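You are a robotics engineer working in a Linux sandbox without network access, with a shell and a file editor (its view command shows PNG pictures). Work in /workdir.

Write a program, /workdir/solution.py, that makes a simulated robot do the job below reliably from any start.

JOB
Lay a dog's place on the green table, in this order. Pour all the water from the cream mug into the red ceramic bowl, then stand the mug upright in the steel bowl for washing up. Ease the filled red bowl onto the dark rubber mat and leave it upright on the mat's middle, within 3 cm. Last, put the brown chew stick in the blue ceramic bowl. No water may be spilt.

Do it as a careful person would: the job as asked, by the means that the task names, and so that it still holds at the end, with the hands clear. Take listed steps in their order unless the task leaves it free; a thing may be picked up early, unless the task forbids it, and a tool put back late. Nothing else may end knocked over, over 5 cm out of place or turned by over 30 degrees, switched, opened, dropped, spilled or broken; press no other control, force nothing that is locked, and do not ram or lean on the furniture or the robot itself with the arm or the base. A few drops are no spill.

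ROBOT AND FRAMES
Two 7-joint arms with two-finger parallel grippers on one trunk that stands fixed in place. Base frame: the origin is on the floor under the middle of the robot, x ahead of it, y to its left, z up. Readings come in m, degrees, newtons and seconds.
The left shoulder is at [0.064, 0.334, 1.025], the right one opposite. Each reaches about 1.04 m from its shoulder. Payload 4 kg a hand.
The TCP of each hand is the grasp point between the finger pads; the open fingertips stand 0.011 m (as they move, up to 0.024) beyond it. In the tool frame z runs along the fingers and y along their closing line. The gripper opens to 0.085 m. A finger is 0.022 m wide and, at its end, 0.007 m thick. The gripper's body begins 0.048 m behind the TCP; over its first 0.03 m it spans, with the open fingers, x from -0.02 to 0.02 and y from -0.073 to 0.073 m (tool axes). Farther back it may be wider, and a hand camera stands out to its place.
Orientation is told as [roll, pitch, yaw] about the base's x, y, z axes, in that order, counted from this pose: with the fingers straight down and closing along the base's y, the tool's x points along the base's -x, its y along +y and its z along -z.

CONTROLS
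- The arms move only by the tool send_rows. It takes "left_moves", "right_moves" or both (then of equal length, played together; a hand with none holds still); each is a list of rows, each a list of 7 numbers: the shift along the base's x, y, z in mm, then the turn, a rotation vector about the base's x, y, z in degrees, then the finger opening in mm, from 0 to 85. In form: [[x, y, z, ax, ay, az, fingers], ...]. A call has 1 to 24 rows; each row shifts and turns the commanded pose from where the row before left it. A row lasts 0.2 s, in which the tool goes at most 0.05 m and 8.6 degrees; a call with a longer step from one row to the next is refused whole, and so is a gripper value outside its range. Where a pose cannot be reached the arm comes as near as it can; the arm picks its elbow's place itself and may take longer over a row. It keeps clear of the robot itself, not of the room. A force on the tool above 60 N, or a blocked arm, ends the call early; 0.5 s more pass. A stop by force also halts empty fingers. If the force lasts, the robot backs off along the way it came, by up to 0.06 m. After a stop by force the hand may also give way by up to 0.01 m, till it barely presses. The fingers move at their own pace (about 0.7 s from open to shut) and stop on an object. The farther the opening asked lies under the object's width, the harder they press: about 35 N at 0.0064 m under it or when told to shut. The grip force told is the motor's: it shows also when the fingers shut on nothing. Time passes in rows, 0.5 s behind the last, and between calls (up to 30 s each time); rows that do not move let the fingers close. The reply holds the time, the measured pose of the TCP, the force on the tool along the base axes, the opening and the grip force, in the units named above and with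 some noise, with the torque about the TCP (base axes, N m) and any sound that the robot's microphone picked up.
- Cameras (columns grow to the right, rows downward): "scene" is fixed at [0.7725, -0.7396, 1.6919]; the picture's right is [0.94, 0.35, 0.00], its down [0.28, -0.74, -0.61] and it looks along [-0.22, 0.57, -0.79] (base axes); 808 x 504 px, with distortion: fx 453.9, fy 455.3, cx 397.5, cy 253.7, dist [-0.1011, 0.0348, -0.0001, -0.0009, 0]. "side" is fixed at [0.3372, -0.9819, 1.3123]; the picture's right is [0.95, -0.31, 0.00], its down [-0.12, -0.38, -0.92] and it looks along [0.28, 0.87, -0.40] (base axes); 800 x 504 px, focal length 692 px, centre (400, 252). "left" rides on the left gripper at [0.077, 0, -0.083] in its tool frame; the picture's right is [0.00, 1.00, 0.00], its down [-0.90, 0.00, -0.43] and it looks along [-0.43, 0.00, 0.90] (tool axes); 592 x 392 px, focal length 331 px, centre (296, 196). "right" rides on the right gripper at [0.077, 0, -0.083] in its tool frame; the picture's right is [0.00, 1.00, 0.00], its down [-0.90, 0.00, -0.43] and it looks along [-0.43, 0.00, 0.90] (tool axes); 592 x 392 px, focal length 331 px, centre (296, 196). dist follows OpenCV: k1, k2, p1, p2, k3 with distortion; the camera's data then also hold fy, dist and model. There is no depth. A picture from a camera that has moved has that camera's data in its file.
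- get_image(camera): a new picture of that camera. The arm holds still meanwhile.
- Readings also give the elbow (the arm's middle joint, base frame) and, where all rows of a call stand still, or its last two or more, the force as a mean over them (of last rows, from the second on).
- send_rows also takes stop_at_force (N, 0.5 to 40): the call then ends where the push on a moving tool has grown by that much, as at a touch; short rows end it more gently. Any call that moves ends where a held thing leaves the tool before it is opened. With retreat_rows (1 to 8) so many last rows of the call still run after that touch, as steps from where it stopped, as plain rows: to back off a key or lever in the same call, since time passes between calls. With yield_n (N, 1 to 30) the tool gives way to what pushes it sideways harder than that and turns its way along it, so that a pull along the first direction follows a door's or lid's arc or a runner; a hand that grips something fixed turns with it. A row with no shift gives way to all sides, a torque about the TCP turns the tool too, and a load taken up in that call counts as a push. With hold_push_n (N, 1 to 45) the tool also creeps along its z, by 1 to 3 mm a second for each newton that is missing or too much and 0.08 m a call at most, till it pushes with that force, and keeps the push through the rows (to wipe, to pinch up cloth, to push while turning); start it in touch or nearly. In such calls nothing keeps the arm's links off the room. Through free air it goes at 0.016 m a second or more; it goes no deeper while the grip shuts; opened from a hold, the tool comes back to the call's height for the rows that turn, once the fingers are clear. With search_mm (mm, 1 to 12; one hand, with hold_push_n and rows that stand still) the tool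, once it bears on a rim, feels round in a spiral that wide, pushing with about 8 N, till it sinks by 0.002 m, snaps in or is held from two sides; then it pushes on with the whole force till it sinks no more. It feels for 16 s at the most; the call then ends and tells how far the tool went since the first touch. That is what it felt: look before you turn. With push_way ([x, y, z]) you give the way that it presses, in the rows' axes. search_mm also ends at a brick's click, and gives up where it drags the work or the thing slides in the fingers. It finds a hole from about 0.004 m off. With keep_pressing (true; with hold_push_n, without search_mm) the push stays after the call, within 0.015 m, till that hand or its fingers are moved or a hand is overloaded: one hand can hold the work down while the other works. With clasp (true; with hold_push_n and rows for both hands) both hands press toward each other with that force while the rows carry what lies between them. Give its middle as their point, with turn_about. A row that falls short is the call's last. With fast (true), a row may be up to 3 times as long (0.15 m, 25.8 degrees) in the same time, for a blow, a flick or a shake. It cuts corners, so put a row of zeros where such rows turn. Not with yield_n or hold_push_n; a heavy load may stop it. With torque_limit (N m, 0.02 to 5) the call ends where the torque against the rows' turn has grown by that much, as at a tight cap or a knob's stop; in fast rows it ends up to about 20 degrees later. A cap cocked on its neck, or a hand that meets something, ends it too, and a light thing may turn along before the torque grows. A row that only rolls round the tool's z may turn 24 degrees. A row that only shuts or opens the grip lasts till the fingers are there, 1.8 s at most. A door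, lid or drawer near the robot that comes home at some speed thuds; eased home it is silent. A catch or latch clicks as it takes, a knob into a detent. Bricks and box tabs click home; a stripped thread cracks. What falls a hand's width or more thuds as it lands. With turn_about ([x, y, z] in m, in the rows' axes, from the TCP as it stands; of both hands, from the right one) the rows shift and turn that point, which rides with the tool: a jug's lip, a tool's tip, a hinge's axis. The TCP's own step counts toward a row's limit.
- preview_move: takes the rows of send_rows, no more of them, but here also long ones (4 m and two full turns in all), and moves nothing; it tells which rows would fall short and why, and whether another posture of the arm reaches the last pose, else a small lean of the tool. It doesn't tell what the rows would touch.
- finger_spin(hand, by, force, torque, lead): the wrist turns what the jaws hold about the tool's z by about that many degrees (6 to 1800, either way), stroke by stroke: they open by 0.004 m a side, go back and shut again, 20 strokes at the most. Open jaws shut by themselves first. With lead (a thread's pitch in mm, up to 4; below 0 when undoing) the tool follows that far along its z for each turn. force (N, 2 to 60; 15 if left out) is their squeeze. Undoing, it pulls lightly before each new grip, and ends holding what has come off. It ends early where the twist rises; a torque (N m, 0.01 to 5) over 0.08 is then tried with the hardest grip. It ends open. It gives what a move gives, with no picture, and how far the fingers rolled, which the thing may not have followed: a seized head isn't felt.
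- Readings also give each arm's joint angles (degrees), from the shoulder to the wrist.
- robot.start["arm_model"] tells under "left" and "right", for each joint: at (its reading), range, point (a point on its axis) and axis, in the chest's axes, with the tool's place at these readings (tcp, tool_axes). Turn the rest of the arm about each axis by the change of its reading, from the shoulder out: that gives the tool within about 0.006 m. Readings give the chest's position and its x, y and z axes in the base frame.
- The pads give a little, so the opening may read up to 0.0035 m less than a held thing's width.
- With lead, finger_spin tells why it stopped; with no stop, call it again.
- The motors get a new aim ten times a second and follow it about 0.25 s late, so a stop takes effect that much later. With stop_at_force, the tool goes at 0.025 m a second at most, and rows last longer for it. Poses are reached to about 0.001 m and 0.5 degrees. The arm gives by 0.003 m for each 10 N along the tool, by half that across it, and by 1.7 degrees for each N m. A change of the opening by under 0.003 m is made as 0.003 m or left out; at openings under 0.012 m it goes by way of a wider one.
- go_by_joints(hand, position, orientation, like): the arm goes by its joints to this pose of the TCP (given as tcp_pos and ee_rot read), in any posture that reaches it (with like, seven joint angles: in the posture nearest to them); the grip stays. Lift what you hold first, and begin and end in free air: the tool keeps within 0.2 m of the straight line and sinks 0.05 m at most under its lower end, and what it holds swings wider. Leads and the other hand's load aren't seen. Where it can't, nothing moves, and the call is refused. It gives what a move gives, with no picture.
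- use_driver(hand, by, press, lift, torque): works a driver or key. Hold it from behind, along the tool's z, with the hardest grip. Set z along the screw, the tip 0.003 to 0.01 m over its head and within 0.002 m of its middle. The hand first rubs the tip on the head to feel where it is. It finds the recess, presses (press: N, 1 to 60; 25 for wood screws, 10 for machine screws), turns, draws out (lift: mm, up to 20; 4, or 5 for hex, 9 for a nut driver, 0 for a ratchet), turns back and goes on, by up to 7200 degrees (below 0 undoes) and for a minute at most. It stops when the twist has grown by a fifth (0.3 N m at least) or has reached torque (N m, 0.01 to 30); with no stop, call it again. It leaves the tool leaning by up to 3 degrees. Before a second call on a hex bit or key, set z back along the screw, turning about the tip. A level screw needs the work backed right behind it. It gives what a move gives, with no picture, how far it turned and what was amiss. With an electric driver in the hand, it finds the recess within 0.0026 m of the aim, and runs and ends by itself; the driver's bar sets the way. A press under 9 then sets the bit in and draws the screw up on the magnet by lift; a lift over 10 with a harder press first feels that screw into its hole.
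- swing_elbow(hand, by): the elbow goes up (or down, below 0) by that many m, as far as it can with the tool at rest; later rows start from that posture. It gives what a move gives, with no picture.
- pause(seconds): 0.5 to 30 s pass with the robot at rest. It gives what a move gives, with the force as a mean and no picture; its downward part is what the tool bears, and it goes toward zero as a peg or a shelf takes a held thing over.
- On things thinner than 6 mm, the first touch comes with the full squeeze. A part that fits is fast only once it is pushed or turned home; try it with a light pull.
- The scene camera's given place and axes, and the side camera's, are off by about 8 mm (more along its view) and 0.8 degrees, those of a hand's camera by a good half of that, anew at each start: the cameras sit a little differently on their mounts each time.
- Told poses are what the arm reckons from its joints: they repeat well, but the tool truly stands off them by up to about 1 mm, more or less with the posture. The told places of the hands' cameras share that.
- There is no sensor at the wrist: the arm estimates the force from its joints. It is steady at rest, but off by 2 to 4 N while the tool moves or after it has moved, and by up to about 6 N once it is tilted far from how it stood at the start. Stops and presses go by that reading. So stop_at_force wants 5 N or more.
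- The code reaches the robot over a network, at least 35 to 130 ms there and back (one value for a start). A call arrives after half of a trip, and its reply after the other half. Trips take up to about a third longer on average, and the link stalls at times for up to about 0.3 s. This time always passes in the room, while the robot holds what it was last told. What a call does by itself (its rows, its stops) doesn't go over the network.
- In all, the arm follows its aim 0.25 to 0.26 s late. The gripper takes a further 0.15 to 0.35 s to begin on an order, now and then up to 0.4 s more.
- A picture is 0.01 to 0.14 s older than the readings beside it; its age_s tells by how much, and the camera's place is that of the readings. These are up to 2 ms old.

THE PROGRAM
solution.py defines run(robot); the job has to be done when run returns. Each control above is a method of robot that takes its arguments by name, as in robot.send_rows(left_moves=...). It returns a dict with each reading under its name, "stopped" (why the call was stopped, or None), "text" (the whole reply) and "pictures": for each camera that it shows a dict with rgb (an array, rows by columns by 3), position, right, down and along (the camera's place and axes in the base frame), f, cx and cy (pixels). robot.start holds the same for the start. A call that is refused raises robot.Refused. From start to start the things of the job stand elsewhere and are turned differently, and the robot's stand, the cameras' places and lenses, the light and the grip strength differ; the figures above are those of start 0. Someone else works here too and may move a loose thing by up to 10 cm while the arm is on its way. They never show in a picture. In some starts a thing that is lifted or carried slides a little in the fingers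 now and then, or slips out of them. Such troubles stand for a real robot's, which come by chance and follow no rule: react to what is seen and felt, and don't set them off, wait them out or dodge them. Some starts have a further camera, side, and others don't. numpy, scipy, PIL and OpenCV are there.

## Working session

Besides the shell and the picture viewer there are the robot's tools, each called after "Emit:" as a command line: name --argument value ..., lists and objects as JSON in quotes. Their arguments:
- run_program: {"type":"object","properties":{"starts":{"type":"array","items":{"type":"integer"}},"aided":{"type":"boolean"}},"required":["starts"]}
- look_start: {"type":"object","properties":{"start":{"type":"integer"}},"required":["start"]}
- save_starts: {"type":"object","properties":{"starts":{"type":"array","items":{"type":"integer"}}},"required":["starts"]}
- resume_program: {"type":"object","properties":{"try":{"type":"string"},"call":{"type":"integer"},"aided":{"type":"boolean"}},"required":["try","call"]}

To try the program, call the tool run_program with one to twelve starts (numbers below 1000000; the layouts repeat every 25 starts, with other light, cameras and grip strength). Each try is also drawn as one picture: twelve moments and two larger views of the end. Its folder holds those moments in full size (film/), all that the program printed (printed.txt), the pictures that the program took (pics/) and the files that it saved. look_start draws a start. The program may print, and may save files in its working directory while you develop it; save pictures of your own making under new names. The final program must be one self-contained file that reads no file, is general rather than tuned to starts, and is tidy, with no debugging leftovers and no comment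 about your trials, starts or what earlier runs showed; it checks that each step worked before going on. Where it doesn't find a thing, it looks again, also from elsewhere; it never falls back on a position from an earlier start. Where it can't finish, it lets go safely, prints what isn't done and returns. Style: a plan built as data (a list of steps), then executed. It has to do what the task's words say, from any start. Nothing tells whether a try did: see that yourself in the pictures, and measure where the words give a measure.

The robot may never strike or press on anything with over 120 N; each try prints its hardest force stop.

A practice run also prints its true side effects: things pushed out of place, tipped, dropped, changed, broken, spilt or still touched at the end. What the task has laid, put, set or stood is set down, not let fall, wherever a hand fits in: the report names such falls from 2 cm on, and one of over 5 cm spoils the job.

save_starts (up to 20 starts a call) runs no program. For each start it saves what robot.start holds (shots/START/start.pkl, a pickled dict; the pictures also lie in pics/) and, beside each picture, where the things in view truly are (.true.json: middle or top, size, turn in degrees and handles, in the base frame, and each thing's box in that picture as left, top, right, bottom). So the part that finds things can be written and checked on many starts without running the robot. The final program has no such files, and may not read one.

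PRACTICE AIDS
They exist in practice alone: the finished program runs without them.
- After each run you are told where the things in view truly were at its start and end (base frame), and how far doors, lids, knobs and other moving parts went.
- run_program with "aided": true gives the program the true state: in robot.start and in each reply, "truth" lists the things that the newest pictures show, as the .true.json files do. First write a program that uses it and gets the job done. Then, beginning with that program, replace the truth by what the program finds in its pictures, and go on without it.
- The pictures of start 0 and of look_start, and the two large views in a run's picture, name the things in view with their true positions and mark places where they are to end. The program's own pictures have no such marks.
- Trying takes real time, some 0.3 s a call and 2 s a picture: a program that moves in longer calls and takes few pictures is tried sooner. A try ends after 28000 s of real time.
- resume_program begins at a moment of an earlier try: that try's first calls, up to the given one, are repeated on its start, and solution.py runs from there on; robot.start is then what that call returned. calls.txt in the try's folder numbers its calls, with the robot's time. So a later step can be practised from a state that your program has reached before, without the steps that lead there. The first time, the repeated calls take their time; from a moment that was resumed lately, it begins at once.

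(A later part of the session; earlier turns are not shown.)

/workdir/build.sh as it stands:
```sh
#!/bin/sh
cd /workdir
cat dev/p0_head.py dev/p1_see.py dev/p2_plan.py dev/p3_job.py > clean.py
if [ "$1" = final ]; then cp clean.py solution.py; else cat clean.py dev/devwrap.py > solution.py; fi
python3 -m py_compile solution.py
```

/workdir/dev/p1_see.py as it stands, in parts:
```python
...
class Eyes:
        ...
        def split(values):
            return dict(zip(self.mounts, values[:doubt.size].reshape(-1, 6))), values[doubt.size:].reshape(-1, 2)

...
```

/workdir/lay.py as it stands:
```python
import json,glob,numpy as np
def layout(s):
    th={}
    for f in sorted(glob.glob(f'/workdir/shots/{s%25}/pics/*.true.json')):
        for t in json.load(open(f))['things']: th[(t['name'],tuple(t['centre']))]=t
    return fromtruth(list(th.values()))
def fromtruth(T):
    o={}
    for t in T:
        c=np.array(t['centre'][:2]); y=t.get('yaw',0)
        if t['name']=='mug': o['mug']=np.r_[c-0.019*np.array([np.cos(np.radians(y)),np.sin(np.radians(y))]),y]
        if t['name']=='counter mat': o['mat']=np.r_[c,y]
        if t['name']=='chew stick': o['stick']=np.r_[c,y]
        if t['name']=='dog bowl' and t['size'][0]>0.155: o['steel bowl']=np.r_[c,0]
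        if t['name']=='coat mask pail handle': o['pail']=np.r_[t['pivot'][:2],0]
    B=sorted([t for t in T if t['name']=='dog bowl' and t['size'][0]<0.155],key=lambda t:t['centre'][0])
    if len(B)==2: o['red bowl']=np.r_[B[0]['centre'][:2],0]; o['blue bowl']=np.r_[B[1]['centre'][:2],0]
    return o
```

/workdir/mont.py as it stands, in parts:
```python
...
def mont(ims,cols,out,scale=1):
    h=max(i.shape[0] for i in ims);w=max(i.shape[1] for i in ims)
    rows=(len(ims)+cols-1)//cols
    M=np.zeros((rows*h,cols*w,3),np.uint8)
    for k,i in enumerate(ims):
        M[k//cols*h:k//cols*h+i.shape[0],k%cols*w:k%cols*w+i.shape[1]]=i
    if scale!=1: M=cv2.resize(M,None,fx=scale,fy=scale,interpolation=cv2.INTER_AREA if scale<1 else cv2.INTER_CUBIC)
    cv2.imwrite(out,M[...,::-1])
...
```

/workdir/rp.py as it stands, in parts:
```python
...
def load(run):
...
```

Emit:
run_program --starts '[20,21,22,23,24]' --aided false

```text
start 20: the program ran to its end; ended at 399 s after 218 calls; force stops 0; side effects: none; picture: runs/023_start20/film.png
truly, at the start (base frame, m): mug middle [0.457, -0.168, 0.847], turned 103.0 degrees; dog bowl middle [0.616, -0.146, 0.822], turned -176.0 degrees; dog bowl middle [0.728, 0.136, 0.824], turned 81.0 degrees; counter mat middle [0.508, 0.088, 0.801], turned -85.0 degrees; chew stick middle [0.79, -0.198, 0.807], turned 178.0 degrees; dog bowl middle [0.839, -0.073, 0.822], turned -89.0 degrees; coat mask pail handle middle [0.593, 0.315, 0.937], turned to 42.3 degrees (shut -100.0, open 100.0); coat mask pail middle [0.579, 0.35, 0.856], turned -158.0 degrees; folding grooming table middle [0.662, 0.14, 0.4], turned 180.0 degrees
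truly, at the end (base frame, m): mug middle [0.727, 0.148, 0.851], turned 98.0 degrees; dog bowl middle [0.51, 0.083, 0.824], turned -176.0 degrees; dog bowl middle [0.728, 0.136, 0.824], turned 81.0 degrees; counter mat middle [0.508, 0.088, 0.801], turned -85.0 degrees; chew stick middle [0.839, -0.072, 0.824], turned 178.0 degrees; dog bowl middle [0.839, -0.073, 0.822], turned -89.0 degrees; shampoo bottle middle [0.19, -0.675, 0.876], turned 180.0 degrees; lid middle [0.015, -0.68, 0.928], turned 180.0 degrees
truly, parts that move: coat mask pail handle turns from -100 (shut) to 100 (open) degrees: 42.3 at the start, 42.3 to 42.3 on the way, 42.3 at the end; coat balm pail handle turns from -100 (shut) to 100 (open) degrees: 100 at the start, 100 to 100 on the way, 100 at the end; bath front flap turns from 0 (shut) to 88 (open) degrees: -0 at the start, -0 to -0 on the way, -0 at the end
look over the table with the hands clear
pour the water into the red bowl
stand the mug in the steel bowl
look over the table with the hands clear
ease the red bowl onto the mat
  setback: the mat has been moved, perhaps by the red bowl
look over the table with the hands clear
ease the red bowl onto the mat
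look over the table with the hands clear
put the stick in the blue bowl
look over the table with the hands clear
the dog's place is laid

start 21: the program ran to its end; ended at 416 s after 218 calls; force stops 0; side effects: none; picture: runs/023_start21/film.png
truly, at the start (base frame, m): mug middle [0.453, -0.275, 0.847], turned 84.0 degrees; dog bowl middle [0.604, -0.267, 0.822], turned 4.0 degrees; dog bowl middle [0.73, 0.019, 0.824], turned 180.0 degrees; counter mat middle [0.51, -0.001, 0.801], turned -90.0 degrees; chew stick middle [0.832, -0.303, 0.807], turned 138.0 degrees; dog bowl middle [0.8, -0.151, 0.822], turned 180.0 degrees; coat mask pail handle middle [0.579, 0.194, 0.937], turned to 42.3 degrees (shut -100.0, open 100.0); coat mask pail middle [0.565, 0.229, 0.856], turned -158.0 degrees
truly, at the end (base frame, m): mug middle [0.718, 0.024, 0.851], turned 164.0 degrees; dog bowl middle [0.508, 0.007, 0.824], turned 5.0 degrees; dog bowl middle [0.73, 0.019, 0.824], turned 180.0 degrees; counter mat middle [0.51, -0.001, 0.801], turned -90.0 degrees; chew stick middle [0.8, -0.151, 0.824], turned 137.0 degrees; dog bowl middle [0.8, -0.151, 0.822], turned 180.0 degrees; bath front flap middle [0.328, -0.641, 0.801], turned to -0.0 degrees (shut 0.0, open 88.0)
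truly, parts that move: coat mask pail handle turns from -100 (shut) to 100 (open) degrees: 42.3 at the start, 42.3 to 42.3 on the way, 42.3 at the end; bath front flap turns from 0 (shut) to 88 (open) degrees: -0 at the start, -0 to -0 on the way, -0 at the end; coat balm pail handle turns from -100 (shut) to 100 (open) degrees: 100 at the start, 100 to 100 on the way, 100 at the end
look over the table with the hands clear
pour the water into the red bowl
stand the mug in the steel bowl
look over the table with the hands clear
ease the red bowl onto the mat
  setback: the red bowl no longer hangs free
look over the table with the hands clear
ease the red bowl onto the mat
look over the table with the hands clear
put the stick in the blue bowl
look over the table with the hands clear
the dog's place is laid

start 22: the program ran to its end; ended at 342 s after 182 calls; force stops 0; side effects: none; picture: runs/023_start22/film.png
truly, at the start (base frame, m): mug middle [0.424, -0.306, 0.847], turned -81.0 degrees; dog bowl middle [0.63, -0.308, 0.822], turned 175.0 degrees; dog bowl middle [0.73, -0.012, 0.824], turned 180.0 degrees; counter mat middle [0.51, -0.032, 0.801], turned -90.0 degrees; chew stick middle [0.81, -0.358, 0.807], turned -52.0 degrees; dog bowl middle [0.8, -0.182, 0.822], turned 180.0 degrees; coat mask pail handle middle [0.579, 0.163, 0.937], turned to 42.3 degrees (shut -100.0, open 100.0); coat mask pail middle [0.565, 0.198, 0.856], turned -158.0 degrees; folding grooming table middle [0.648, -0.012, 0.4], turned 180.0 degrees; coat balm pail handle middle [0.871, 0.152, 0.904], turned to 100.0 degrees (shut -100.0, open 100.0); coat balm pail middle [0.845, 0.198, 0.865], turned -150.0 degrees
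truly, at the end (base frame, m): mug middle [0.727, -0.025, 0.851], turned -106.0 degrees; dog bowl middle [0.512, -0.031, 0.824], turned 168.0 degrees; dog bowl middle [0.73, -0.012, 0.824], turned 180.0 degrees; counter mat middle [0.51, -0.032, 0.801], turned -90.0 degrees; chew stick middle [0.8, -0.181, 0.825], turned -22.0 degrees; dog bowl middle [0.8, -0.182, 0.822], turned 180.0 degrees; bath front flap middle [0.328, -0.591, 0.801], turned to -0.0 degrees (shut 0.0, open 88.0)
truly, parts that move: coat mask pail handle turns from -100 (shut) to 100 (open) degrees: 42.3 at the start, 42.3 to 42.3 on the way, 42.3 at the end; coat balm pail handle turns from -100 (shut) to 100 (open) degrees: 100 at the start, 100 to 100 on the way, 100 at the end; bath front flap turns from 0 (shut) to 88 (open) degrees: -0 at the start, -0 to -0 on the way, -0 at the end
look over the table with the hands clear
pour the water into the red bowl
stand the mug in the steel bowl
look over the table with the hands clear
ease the red bowl onto the mat
look over the table with the hands clear
put the stick in the blue bowl
look over the table with the hands clear
the dog's place is laid

start 23: the program ran to its end; ended at 343 s after 175 calls; force stops 0; side effects: none; picture: runs/023_start23/film.png
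truly, at the start (base frame, m): mug middle [0.523, -0.33, 0.847], turned -180.0 degrees; dog bowl middle [0.67, -0.212, 0.822], turned 180.0 degrees; dog bowl middle [0.78, 0.038, 0.824], turned 180.0 degrees; counter mat middle [0.56, 0.018, 0.801], turned -90.0 degrees; chew stick middle [0.883, -0.288, 0.807], turned 53.0 degrees; dog bowl middle [0.85, -0.132, 0.822], turned 180.0 degrees; coat mask pail handle middle [0.629, 0.213, 0.937], turned to 42.3 degrees (shut -100.0, open 100.0); coat mask pail middle [0.615, 0.248, 0.856], turned -158.0 degrees; folding grooming table middle [0.698, 0.038, 0.4], turned 180.0 degrees; bath front flap middle [0.378, -0.591, 0.801], turned to -0.0 degrees (shut 0.0, open 88.0)
truly, at the end (base frame, m): mug middle [0.769, 0.037, 0.851], turned -180.0 degrees; dog bowl middle [0.562, 0.019, 0.824], turned -175.0 degrees; dog bowl middle [0.78, 0.038, 0.824], turned 180.0 degrees; counter mat middle [0.56, 0.018, 0.801], turned -90.0 degrees; chew stick middle [0.85, -0.131, 0.824], turned 53.0 degrees; dog bowl middle [0.851, -0.132, 0.822], turned 180.0 degrees; bath front flap middle [0.378, -0.591, 0.801], turned to -0.0 degrees (shut 0.0, open 88.0)
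truly, parts that move: coat mask pail handle turns from -100 (shut) to 100 (open) degrees: 42.3 at the start, 42.3 to 42.3 on the way, 42.3 at the end; bath front flap turns from 0 (shut) to 88 (open) degrees: -0 at the start, -0 to -0 on the way, -0 at the end; coat balm pail handle turns from -100 (shut) to 100 (open) degrees: 100 at the start, 100 to 100 on the way, 100 at the end
look over the table with the hands clear
pour the water into the red bowl
stand the mug in the steel bowl
look over the table with the hands clear
ease the red bowl onto the mat
look over the table with the hands clear
put the stick in the blue bowl
look over the table with the hands clear
the dog's place is laid

start 24: the program ran to its end; ended at 328 s after 175 calls; force stops 0; side effects: none; picture: runs/023_start24/film.png
truly, at the start (base frame, m): mug middle [0.432, -0.127, 0.847], turned 167.0 degrees; dog bowl middle [0.62, -0.167, 0.822], turned 180.0 degrees; dog bowl middle [0.773, 0.086, 0.824], turned -92.0 degrees; counter mat middle [0.512, 0.045, 0.801], turned -175.0 degrees; chew stick middle [0.837, -0.288, 0.807], turned 151.0 degrees; dog bowl middle [0.844, -0.11, 0.822], turned -14.0 degrees; coat mask pail handle middle [0.579, 0.258, 0.937], turned to 42.3 degrees (shut -100.0, open 100.0); coat mask pail middle [0.565, 0.293, 0.856], turned -158.0 degrees; folding grooming table middle [0.648, 0.083, 0.4], turned 180.0 degrees
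truly, at the end (base frame, m): mug middle [0.765, 0.088, 0.851], turned 166.0 degrees; dog bowl middle [0.512, 0.048, 0.824], turned -175.0 degrees; dog bowl middle [0.773, 0.086, 0.824], turned -92.0 degrees; counter mat middle [0.512, 0.045, 0.801], turned -175.0 degrees; chew stick middle [0.844, -0.11, 0.824], turned 151.0 degrees; dog bowl middle [0.844, -0.11, 0.822], turned -14.0 degrees; bath front flap middle [0.328, -0.591, 0.801], turned to -0.0 degrees (shut 0.0, open 88.0)
truly, parts that move: coat mask pail handle turns from -100 (shut) to 100 (open) degrees: 42.3 at the start, 42.3 to 42.3 on the way, 42.3 at the end; bath front flap turns from 0 (shut) to 88 (open) degrees: -0 at the start, -0 to -0 on the way, -0 at the end; coat balm pail handle turns from -100 (shut) to 100 (open) degrees: 100 at the start, 100 to 100 on the way, 100 at the end
look over the table with the hands clear
pour the water into the red bowl
stand the mug in the steel bowl
look over the table with the hands clear
ease the red bowl onto the mat
look over the table with the hands clear
put the stick in the blue bowl
look over the table with the hands clear
the dog's place is laid
```

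View /workdir/runs/023_start20/film.png

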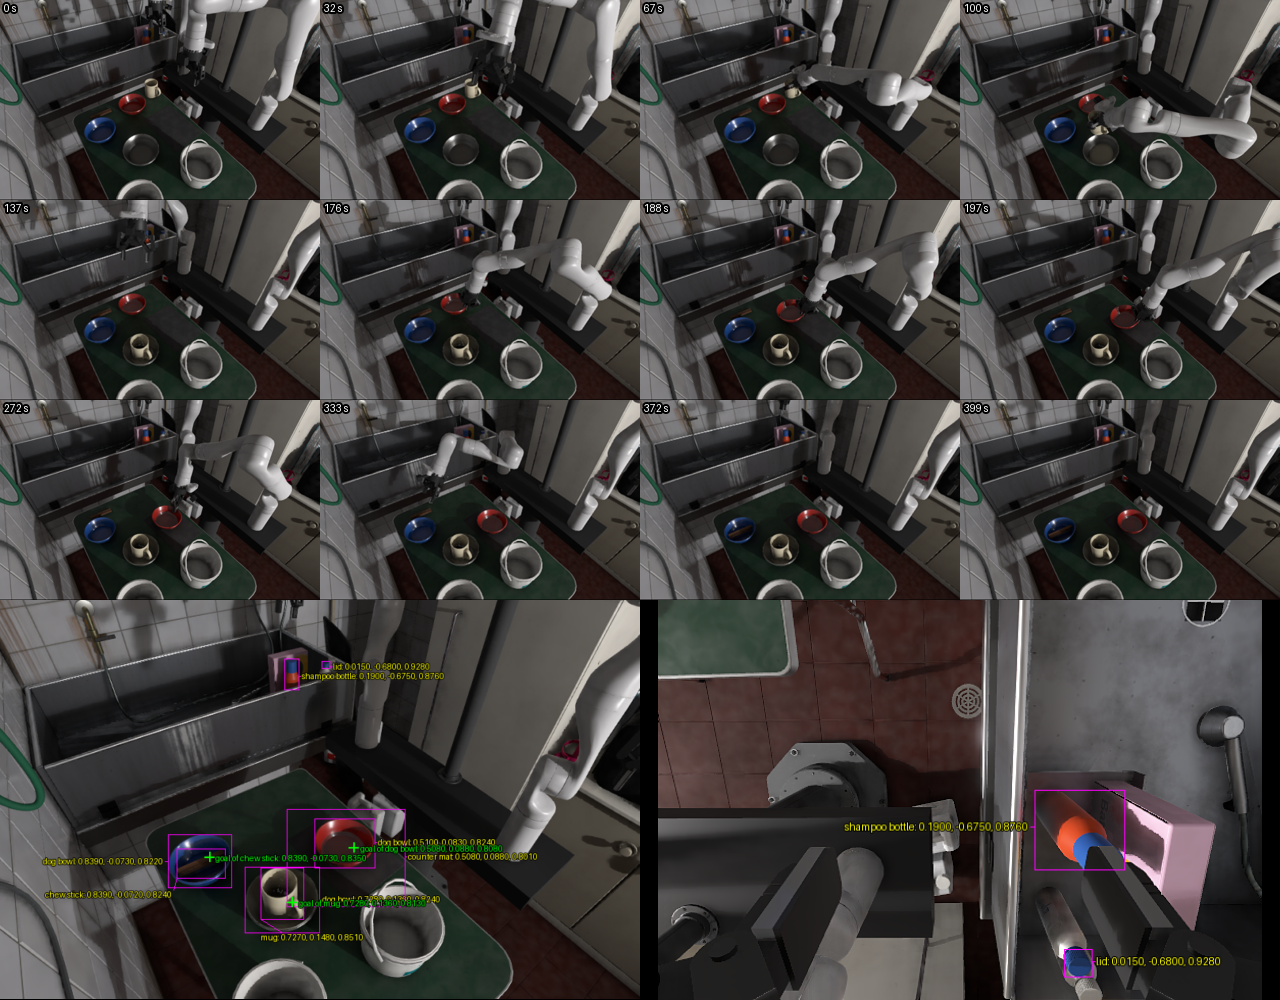

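```bash
cd /workdir && ls runs/023_start20 runs/023_start20/film; ls runs/023_start20/pics | head -400 | grep png | tr '\n' ' '; cat mont.py wet.py; sed -n 100,135p runs/023_start20/calls.txt
```

```text
runs/023_start20:
calls.txt
film
film.png
pics
printed.txt
solution.py

runs/023_start20/film:
00_0s.png
01_32s.png
02_67s.png
03_100s.png
04_137s.png
05_176s.png
06_188s.png
07_197s.png
08_272s.png
09_333s.png
10_372s.png
11_399s.png
000_left.png 000_right.png 000_scene.png 000_side.png 005_scene.png 006_side.png 009_right.png 011_right.png 016_left.png 018_left.png 024_left.png 026_left.png 029_left.png 031_left.png 034_left.png 037_left.png 040_left.png 042_left.png 045_left.png 047_left.png 053_left.png 055_left.png 056_left.png 059_left.png 060_scene.png 062_left.png 065_left.png 066_scene.png 075_scene.png 076_side.png 078_right.png 081_right.png 085_left.png 087_left.png 093_left.png 095_left.png 098_left.png 100_left.png 102_left.png 105_left.png 108_left.png 109_scene.png 111_left.png 112_scene.png 114_left.png 115_scene.png 117_left.png 118_scene.png 120_left.png 121_scene.png 123_left.png 124_scene.png 126_left.png 127_scene.png 129_left.png 130_scene.png 132_left.png 133_scene.png 134_side.png 136_left.png 137_scene.png 138_side.png 147_scene.png 148_side.png 150_right.png 152_right.png 156_left.png 158_left.png 164_left.png 166_left.png 168_left.png 170_left.png 172_left.png 176_left.png 178_left.png 179_scene.png 180_side.png 182_left.png 183_scene.png 184_side.png 186_left.png 187_scene.png 188_side.png 196_scene.png 197_side.png 199_right.png 201_right.png 205_left.png 207_left.png 213_right.png 215_right.png 217_right.png 219_right.png 221_right.png 224_right.png 226_right.png 229_right.png 238_scene.png 239_side.png 241_right.png 243_right.png 246_left.png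 249_left.png import pickle,sys,cv2,numpy as np
def mont(ims,cols,out,scale=1):
    h=max(i.shape[0] for i in ims);w=max(i.shape[1] for i in ims)
    rows=(len(ims)+cols-1)//cols
    M=np.zeros((rows*h,cols*w,3),np.uint8)
    for k,i in enumerate(ims):
        M[k//cols*h:k//cols*h+i.shape[0],k%cols*w:k%cols*w+i.shape[1]]=i
    if scale!=1: M=cv2.resize(M,None,fx=scale,fy=scale,interpolation=cv2.INTER_AREA if scale<1 else cv2.INTER_CUBIC)
    cv2.imwrite(out,M[...,::-1])
if __name__=='__main__':
    cam=sys.argv[1]; ims=[]
    for s in sys.argv[3:]:
        d=pickle.load(open(f'shots/{s}/start.pkl','rb'))
        im=d['pictures'][cam]['rgb'].copy()
        cv2.putText(im,s,(10,30),0,1,(255,255,0),2)
        ims.append(im)
    mont(ims,3,sys.argv[2],0.8)
"""rectified table round the pour spot; pour direction = +x (right)"""
from rp import *
from mont import mont
m=mod()
def wet(tag):
    L=load(tag); st=un(L[0][2])
    pause=[i for i,e in enumerate(L) if e[0]=='pause'][-1]
    T={}
    for n,k,r in L[:20]:
        if r.get('pictures') and r.get('truth'): T.update(fromtruth(r['truth']))
    bowl=T['red bowl'][:2]
    mug=[t for n,k,r in L[pause-3:pause+2] for t in r.get('truth',[]) if t['name']=='mug' and r.get('pictures')][-1]
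    hand=[h for h in m.HANDS if L[pause][2][h+'_tcp_pos'][2]<1.0][0]
    e=L[pause][2][hand+'_ee_rot']
    d=bowl-np.array(mug['centre'][:2]); way=m.bearing(d)
    eyes=m.Eyes(st)
    g=m.grid((-0.22,-0.16),(0.22,0.16),0.00075).transpose(1,0,2)[::-1]
    P=m.carry_points(m.standing(bowl,0,way),m.at_height(g,0.0))
    idx=[i for i,(n,k,r) in enumerate(L) if n=='get_image' and k['camera'] in m.HANDS and r['pictures'][k['camera']]['position'][2]>1.15][-4:]
    S=[]
    for i in idx:
        c=L[i][1]['camera']; v=eyes.view(c,un(L[i][2])['pictures'][c])
        im=v.sample(v.rgb,P); gr=cv2.blur(v.sample(v.colours['green'],P),(41,41))
        S.append((gr,im))
    # the view with most green in the middle
    gr,im=max(S,key=lambda s:s[0].mean())
    im=np.clip(255*(im/np.percentile(im,97)/1.1)**0.8,0,255).astype(np.uint8).copy()
    cv2.circle(im,(int(0.22/0.00075),int(0.16/0.00075)),100,(255,255,0),1)
    cv2.putText(im,tag,(5,22),0,0.8,(255,255,0),2)
    return im
if __name__=='__main__':
    mont([wet(t) for t in sys.argv[2:]],int(sys.argv[1]),'/workdir/v/a.png',0.62)
100 187.2 s send_rows
101 187.2 s get_image
102 187.5 s get_image
103 189.5 s send_rows
104 189.6 s get_image
105 189.8 s get_image
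106 191.8 s send_rows
107 191.9 s get_image
108 192.2 s get_image
109 194.2 s send_rows
110 194.2 s get_image
111 194.5 s get_image
112 194.7 s get_image
113 196.6 s send_rows
114 196.6 s get_image
115 196.9 s get_image
116 197.1 s get_image
117 198.9 s send_rows
118 201.3 s send_rows
119 202.7 s send_rows
120 205.6 s send_rows
121 207.8 s send_rows
122 212.8 s go_by_joints
123 214.4 s send_rows
124 214.4 s get_image
125 214.5 s get_image
126 220.1 s go_by_joints
127 220.2 s get_image
128 225.2 s go_by_joints
129 225.3 s get_image
130 227.9 s go_by_joints
131 233.1 s go_by_joints
132 233.1 s get_image
133 237.2 s go_by_joints
134 237.2 s get_image
135 239.7 s go_by_joints
```

```bash
cd /workdir && cat > pv.py <<'E'
# usage: pv.py cols scale dir:name,name ...
import sys,cv2,glob
from mont import mont
ims=[]
for a in sys.argv[3:]:
    d,ns=a.split(':'); r,s=d.split('_'); d=f'runs/{int(r):03d}_start{s}/pics/'
    allp=sorted(glob.glob(d+'*.png'))
    for n in ns.split(','):
        if n.startswith('-'): fs=[allp[int(n)]]
        elif '-' in n: lo,hi=map(int,n.split('-')); fs=[f for f in allp if lo<=int(f.split('/')[-1][:3])<=hi]
        else: fs=glob.glob(d+f'{int(n):03d}_*.png')
        for f in fs:
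            im=cv2.imread(f)[...,::-1].copy()
            if im.shape[1]>600: im=cv2.resize(im,(592,int(im.shape[0]*592/im.shape[1])),interpolation=cv2.INTER_AREA)
            cv2.putText(im,s+' '+f.split('/')[-1][:-4],(5,18),0,0.6,(255,255,0),2); ims.append(im)
mont(ims,int(sys.argv[1]),'/workdir/v/a.png',float(sys.argv[2]))
E
python3 pv.py 3 0.9 23_20:126-138
```

```text
(no output)
```

View /workdir/v/a.png

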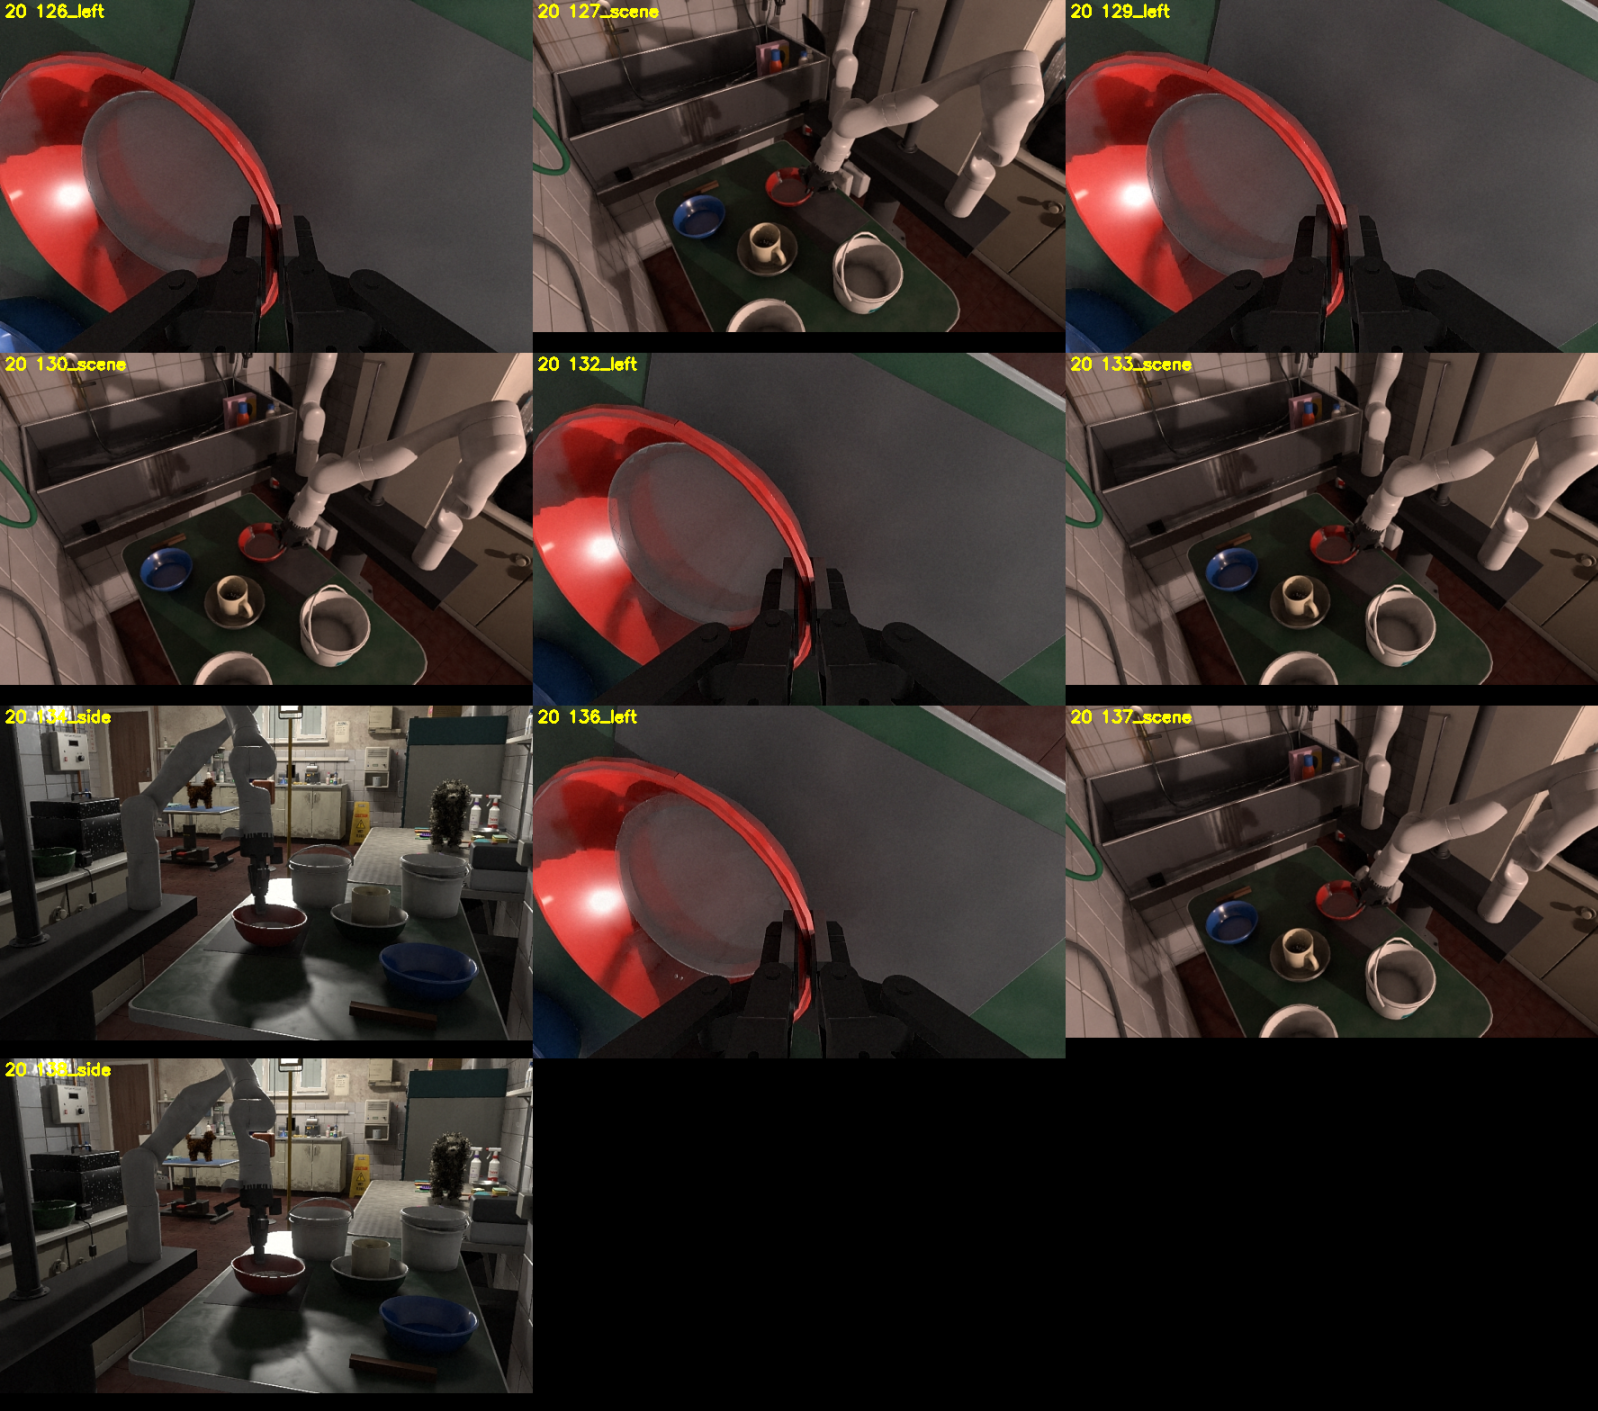

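```bash
cd /workdir && ls runs/023_start21/pics | grep png | tr '\n' ' '; sed -n 76,135p runs/023_start21/calls.txt | tr '\n' ';'; cat runs/023_start21/pics/100_*.json | head -30
```

```text
000_left.png 000_right.png 000_scene.png 000_side.png 005_scene.png 006_side.png 009_right.png 011_right.png 016_left.png 018_left.png 024_left.png 027_left.png 029_left.png 031_left.png 034_left.png 037_left.png 040_left.png 042_left.png 045_left.png 047_left.png 053_left.png 055_left.png 056_left.png 059_left.png 061_left.png 064_left.png 065_scene.png 074_scene.png 075_side.png 077_right.png 080_right.png 084_left.png 086_left.png 092_right.png 094_right.png 097_right.png 099_right.png 101_right.png 104_right.png 107_right.png 108_scene.png 110_right.png 111_scene.png 113_right.png 114_scene.png 116_right.png 117_scene.png 119_right.png 120_scene.png 122_right.png 123_scene.png 131_scene.png 132_side.png 134_right.png 136_right.png 140_left.png 142_left.png 149_right.png 151_right.png 153_right.png 155_right.png 158_right.png 159_scene.png 162_right.png 164_right.png 165_scene.png 167_right.png 168_scene.png 170_right.png 171_scene.png 172_side.png 174_right.png 175_scene.png 177_right.png 178_scene.png 180_right.png 182_right.png 184_right.png 185_scene.png 187_right.png 188_scene.png 196_scene.png 197_side.png 199_right.png 201_right.png 205_left.png 207_left.png 213_right.png 215_right.png 217_right.png 219_right.png 221_right.png 224_right.png 227_right.png 228_scene.png 230_right.png 239_scene.png 240_side.png 242_right.png 244_right.png 247_left.png 250_left.png 76 165.6 s get_image;77 167.6 s send_rows;78 167.8 s get_image;79 169.8 s send_rows;80 170.0 s get_image;81 171.6 s send_rows;82 174.1 s send_rows;83 174.2 s get_image;84 176.0 s send_rows;85 176.2 s get_image;86 176.4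 s get_image;87 178.6 s send_rows;88 178.7 s get_image;89 179.0 s get_image;90 181.1 s send_rows;91 181.3 s get_image;92 181.6 s get_image;93 183.7 s send_rows;94 183.8 s get_image;95 184.1 s get_image;96 186.2 s send_rows;97 186.3 s get_image;98 186.6 s get_image;99 189.4 s send_rows;100 189.5 s get_image;101 189.8 s get_image;102 193.5 s send_rows;103 195.5 s send_rows;104 198.6 s send_rows;105 200.8 s send_rows;106 203.9 s go_by_joints;107 205.6 s send_rows;108 205.7 s get_image;109 205.9 s get_image;110 211.1 s go_by_joints;111 211.2 s get_image;112 215.9 s go_by_joints;113 216.0 s get_image;114 218.4 s go_by_joints;115 224.2 s go_by_joints;116 224.3 s get_image;117 228.4 s go_by_joints;118 228.5 s get_image;119 231.8 s go_by_joints;120 244.8 s go_by_joints;121 246.9 s send_rows;122 248.6 s send_rows;123 248.7 s get_image;124 251.4 s send_rows;125 251.6 s get_image;126 253.9 s send_rows;127 254.1 s get_image;128 256.2 s send_rows;129 256.4 s get_image;130 258.5 s send_rows;131 258.6 s get_image;132 258.8 s get_image;133 260.6 s send_rows;134 263.0 s send_rows;135 263.2 s get_image;cat: 'runs/023_start21/pics/100_*.json': No such file or directory
```

```bash
cd /workdir && python3 pv.py 3 0.9 23_21:104,107,110,113,116,119,122,123,132
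```

```text
(no output)
```

View /workdir/v/a.png

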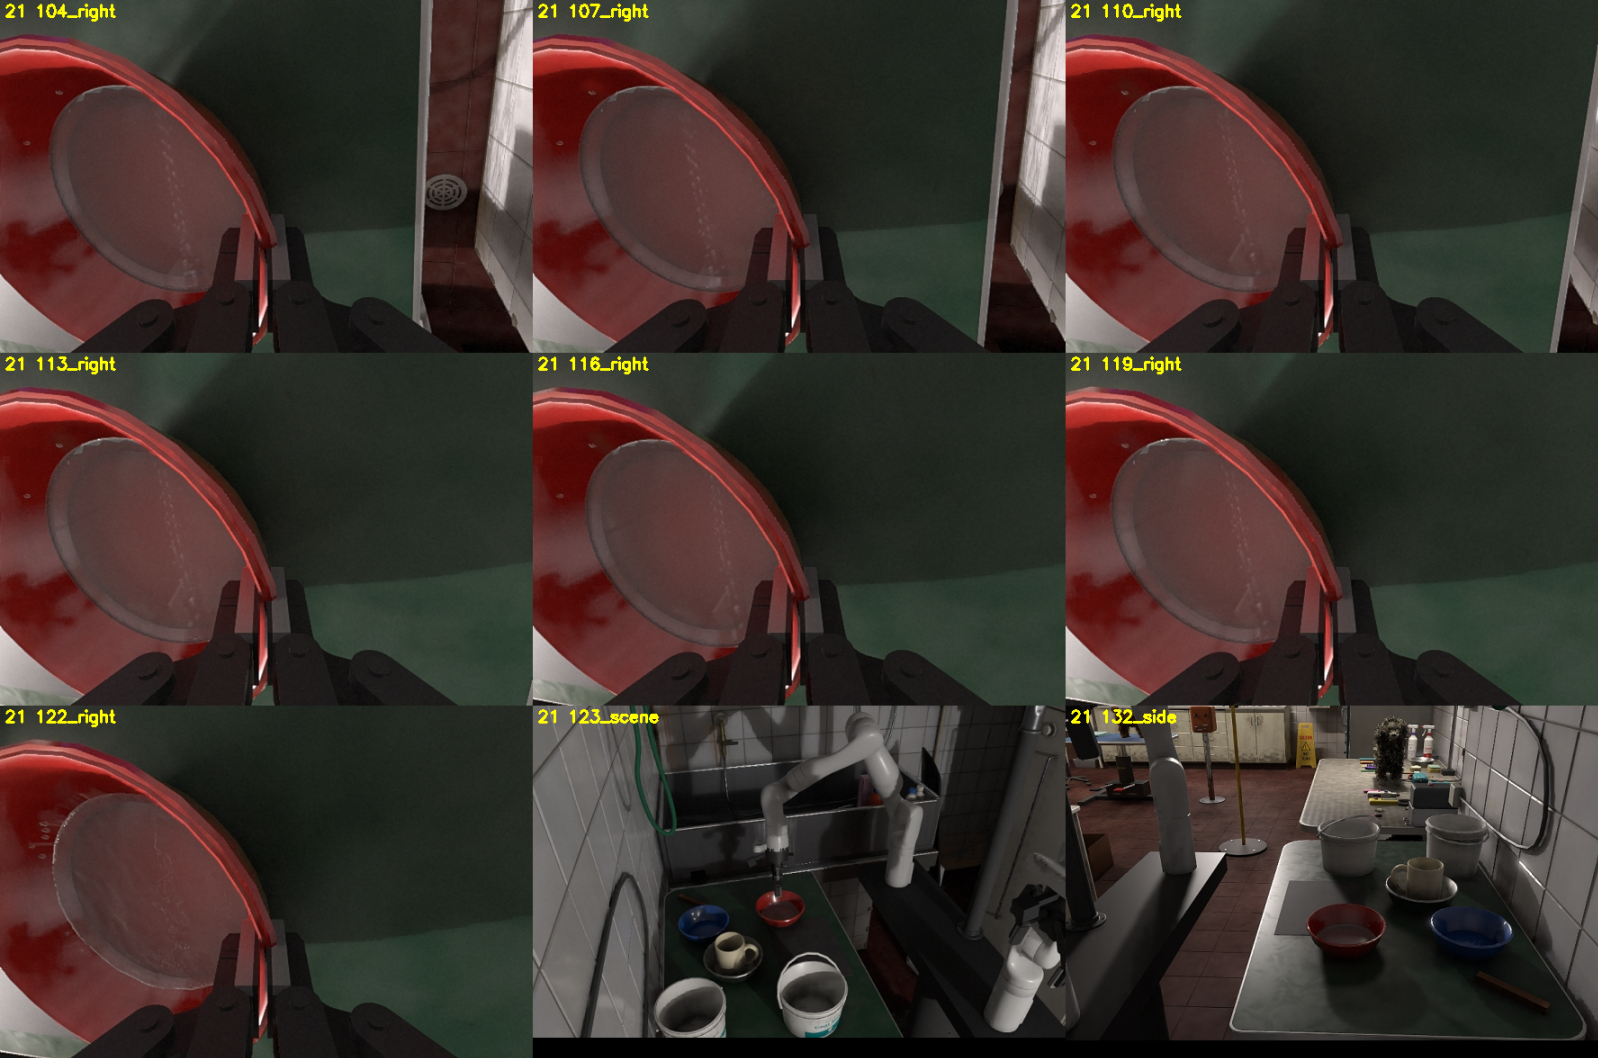

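```bash
cd /workdir && cp solution.py old/final_v1.py && ./build.sh
```

```text
(no output)
```

Emit:
run_program --starts '[20,21]' --aided true

```text
start 20: the program ran to its end; ended at 324 s after 176 calls; force stops 0; side effects: none; picture: runs/024_start20/film.png
truly, at the start (base frame, m): mug middle [0.457, -0.168, 0.847], turned 103.0 degrees; dog bowl middle [0.616, -0.146, 0.822], turned -176.0 degrees; dog bowl middle [0.728, 0.136, 0.824], turned 81.0 degrees; counter mat middle [0.508, 0.088, 0.801], turned -85.0 degrees; chew stick middle [0.79, -0.198, 0.807], turned 178.0 degrees; dog bowl middle [0.839, -0.073, 0.822], turned -89.0 degrees; coat mask pail handle middle [0.593, 0.315, 0.937], turned to 42.3 degrees (shut -100.0, open 100.0); coat mask pail middle [0.579, 0.35, 0.856], turned -158.0 degrees; folding grooming table middle [0.662, 0.14, 0.4], turned 180.0 degrees
truly, at the end (base frame, m): mug middle [0.727, 0.144, 0.851], turned 96.0 degrees; dog bowl middle [0.509, 0.086, 0.824], turned -173.0 degrees; dog bowl middle [0.728, 0.136, 0.824], turned 81.0 degrees; counter mat middle [0.508, 0.088, 0.801], turned -85.0 degrees; chew stick middle [0.839, -0.072, 0.824], turned 178.0 degrees; dog bowl middle [0.839, -0.073, 0.822], turned -89.0 degrees; shampoo bottle middle [0.19, -0.675, 0.876], turned 180.0 degrees; lid middle [0.015, -0.68, 0.928], turned 180.0 degrees
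truly, parts that move: coat mask pail handle turns from -100 (shut) to 100 (open) degrees: 42.3 at the start, 42.3 to 42.3 on the way, 42.3 at the end; coat balm pail handle turns from -100 (shut) to 100 (open) degrees: 100 at the start, 100 to 100 on the way, 100 at the end; bath front flap turns from 0 (shut) to 88 (open) degrees: -0 at the start, -0 to -0 on the way, -0 at the end
[0] look  [14] pour  [40]   slide mug 3.3 mm 0.4 deg
[43] stand [55] look  [69] ease  [84]   slide red bowl 3.8 mm 0.8 deg
[123] look  [138] put t [161] look  [176] the d real 466 s, cpu 28 s, 301 MB

start 21: the program ran to its end; ended at 336 s after 186 calls; force stops 0; side effects: none; picture: runs/024_start21/film.png
truly, at the start (base frame, m): mug middle [0.453, -0.275, 0.847], turned 84.0 degrees; dog bowl middle [0.604, -0.267, 0.822], turned 4.0 degrees; dog bowl middle [0.73, 0.019, 0.824], turned 180.0 degrees; counter mat middle [0.51, -0.001, 0.801], turned -90.0 degrees; chew stick middle [0.832, -0.303, 0.807], turned 138.0 degrees; dog bowl middle [0.8, -0.151, 0.822], turned 180.0 degrees; coat mask pail handle middle [0.579, 0.194, 0.937], turned to 42.3 degrees (shut -100.0, open 100.0); coat mask pail middle [0.565, 0.229, 0.856], turned -158.0 degrees
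truly, at the end (base frame, m): mug middle [0.728, 0.027, 0.851], turned 95.0 degrees; dog bowl middle [0.505, 0.0, 0.824], turned 5.0 degrees; dog bowl middle [0.73, 0.019, 0.824], turned 180.0 degrees; counter mat middle [0.51, -0.001, 0.801], turned -90.0 degrees; chew stick middle [0.8, -0.151, 0.824], turned 137.0 degrees; dog bowl middle [0.8, -0.151, 0.822], turned 180.0 degrees; bath front flap middle [0.328, -0.641, 0.801], turned to -0.0 degrees (shut 0.0, open 88.0)
truly, parts that move: coat mask pail handle turns from -100 (shut) to 100 (open) degrees: 42.3 at the start, 42.3 to 42.3 on the way, 42.3 at the end; bath front flap turns from 0 (shut) to 88 (open) degrees: -0 at the start, -0 to -0 on the way, -0 at the end; coat balm pail handle turns from -100 (shut) to 100 (open) degrees: 100 at the start, 100 to 100 on the way, 100 at the end
[0] look  [14] pour  [36]   slide mug 3.0 mm 0.2 deg
[43] stand [55] look  [69] ease  [132] look  [147] put t [171] look  [186] the d real 506 s, cpu 28 s, 297 MB
```

```bash
cd /workdir && python3 - <<'E'
from rp import *
L=load('24_21'); tp=0
for i in range(78,130):
    n,k,r=L[i]
    if n=='send_rows':
        h='left' if 'left_moves' in k else 'right'
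        print(i,h[0],len(k[h+'_moves']),'dt %.1f'%(r['t']-tp),r[h+'_tcp_pos'],r[h+'_joint angles'],r[h+'_wrist_force'],r[h+'_elbow'])
    tp=r.get('t',tp)
E
cat runs/023_start21/pics/119_right.json | tr -d ' \n'; echo; cat runs/023_start21/pics/122_right.json | tr -d ' \n'
```

```text
78 r 6 dt 168.1 [0.5936, -0.3473, 0.8653] [9.8, 44.3, 37.4, 86.1, -45.9, 67.8, 32.2] [-1.2, -0.3, 2.1] [0.3538, -0.286, 1.3231]
80 r 6 dt 2.1 [0.5942, -0.3418, 0.846] [10.2, 45.7, 36.5, 87.3, -46.8, 65.1, 32.7] [-0.6, -0.8, 0.9] [0.3598, -0.2829, 1.316]
82 r 1 dt 1.9 [0.5947, -0.3413, 0.8466] [10.5, 45.7, 36.7, 87.2, -46.7, 65.2, 32.4] [1.7, 1.8, 2.0] [0.3601, -0.281, 1.3161]
83 r 9 dt 2.4 [0.5943, -0.3422, 0.863] [10.6, 44.2, 37.1, 86.4, -45.4, 66.7, 31.3] [0.7, -1.2, -3.9] [0.3519, -0.2819, 1.3241]
85 r 6 dt 2.1 [0.5877, -0.3225, 0.8634] [12.9, 43.0, 36.8, 88.6, -45.4, 65.1, 30.0] [-0.1, 0.7, -3.7] [0.3438, -0.2721, 1.33]
88 r 5 dt 2.4 [0.5806, -0.3044, 0.8634] [16.4, 42.5, 38.8, 90.8, -46.9, 64.5, 29.8] [1.7, -0.9, -4.3] [0.3381, -0.2559, 1.3321]
91 r 6 dt 2.4 [0.5735, -0.2847, 0.8635] [18.7, 41.5, 38.5, 92.7, -46.9, 62.9, 28.3] [0.3, -1.1, -3.5] [0.3292, -0.2461, 1.3368]
94 r 6 dt 2.5 [0.5676, -0.2647, 0.864] [21.4, 40.9, 38.4, 93.6, -46.3, 62.1, 25.8] [0.1, -0.2, -3.5] [0.322, -0.235, 1.3399]
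97 r 6 dt 2.4 [0.5592, -0.2455, 0.8629] [23.4, 39.6, 37.7, 96.2, -47.1, 59.8, 25.3] [0.7, -1.0, -3.6] [0.312, -0.2292, 1.3461]
100 r 6 dt 2.5 [0.5537, -0.2263, 0.8638] [25.8, 38.9, 37.4, 97.2, -47.0, 58.6, 23.2] [0.0, -0.9, -4.9] [0.3041, -0.22, 1.3501]
104 r 6 dt 2.7 [0.5467, -0.2075, 0.8637] [28.4, 38.4, 37.3, 98.0, -46.6, 57.6, 20.7] [0.0, -1.8, -3.2] [0.2959, -0.2101, 1.3522]
107 r 6 dt 2.4 [0.5397, -0.1868, 0.8641] [30.9, 37.8, 36.9, 99.0, -46.7, 56.3, 18.6] [0.1, 0.4, -3.9] [0.287, -0.202, 1.3552]
110 r 5 dt 2.3 [0.5325, -0.1687, 0.8631] [32.8, 37.2, 36.3, 100.3, -47.3, 54.8, 17.2] [1.0, -0.7, -4.7] [0.28, -0.196, 1.3581]
114 r 6 dt 2.9 [0.5256, -0.1483, 0.864] [35.5, 36.7, 36.0, 100.9, -47.0, 53.6, 14.9] [0.3, -1.3, -2.7] [0.2711, -0.1881, 1.36]
117 r 6 dt 2.7 [0.5192, -0.1298, 0.8635] [39.4, 37.1, 38.3, 101.3, -48.7, 53.8, 13.9] [0.5, -1.2, -5.0] [0.263, -0.1721, 1.358]
120 r 6 dt 2.5 [0.5117, -0.11, 0.8635] [42.3, 36.9, 38.2, 101.3, -48.0, 52.8, 10.5] [0.4, -1.1, -5.3] [0.254, -0.1629, 1.3589]
123 r 6 dt 2.6 [0.5052, -0.0906, 0.8629] [43.9, 36.8, 37.3, 101.7, -48.9, 52.0, 8.9] [0.2, -1.1, -3.3] [0.2488, -0.158, 1.3589]
126 r 6 dt 2.6 [0.498, -0.0709, 0.8641] [46.8, 36.8, 37.5, 101.1, -48.0, 51.5, 5.3] [0.2, -1.2, -4.6] [0.2392, -0.148, 1.3591]
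129 r 5 dt 2.3 [0.4982, -0.0714, 0.8583] [46.4, 36.9, 36.7, 102.3, -49.2, 49.7, 6.8] [0.6, -1.0, -3.1] [0.241, -0.1489, 1.3591]
{"position":[0.6316,-0.2822,0.9441],"right":[-0.1663,-0.9491,-0.2675],"down":[-0.9113,0.0443,0.4095],"along":[-0.3768,0.3118,-0.8722],"f":331.3,"cx":296.0,"cy":196.0,"age_s":0.047}
{"position":[0.6236,-0.2617,0.9453],"right":[-0.1655,-0.9506,-0.2627],"down":[-0.9148,0.0484,0.4012],"along":[-0.3686,0.3067,-0.8775],"f":331.3,"cx":296.0,"cy":196.0,"age_s":0.044}
```

```bash
cd /workdir && python3 pv.py 2 1.2 23_21:117,120,123,122
```

```text
(no output)
```

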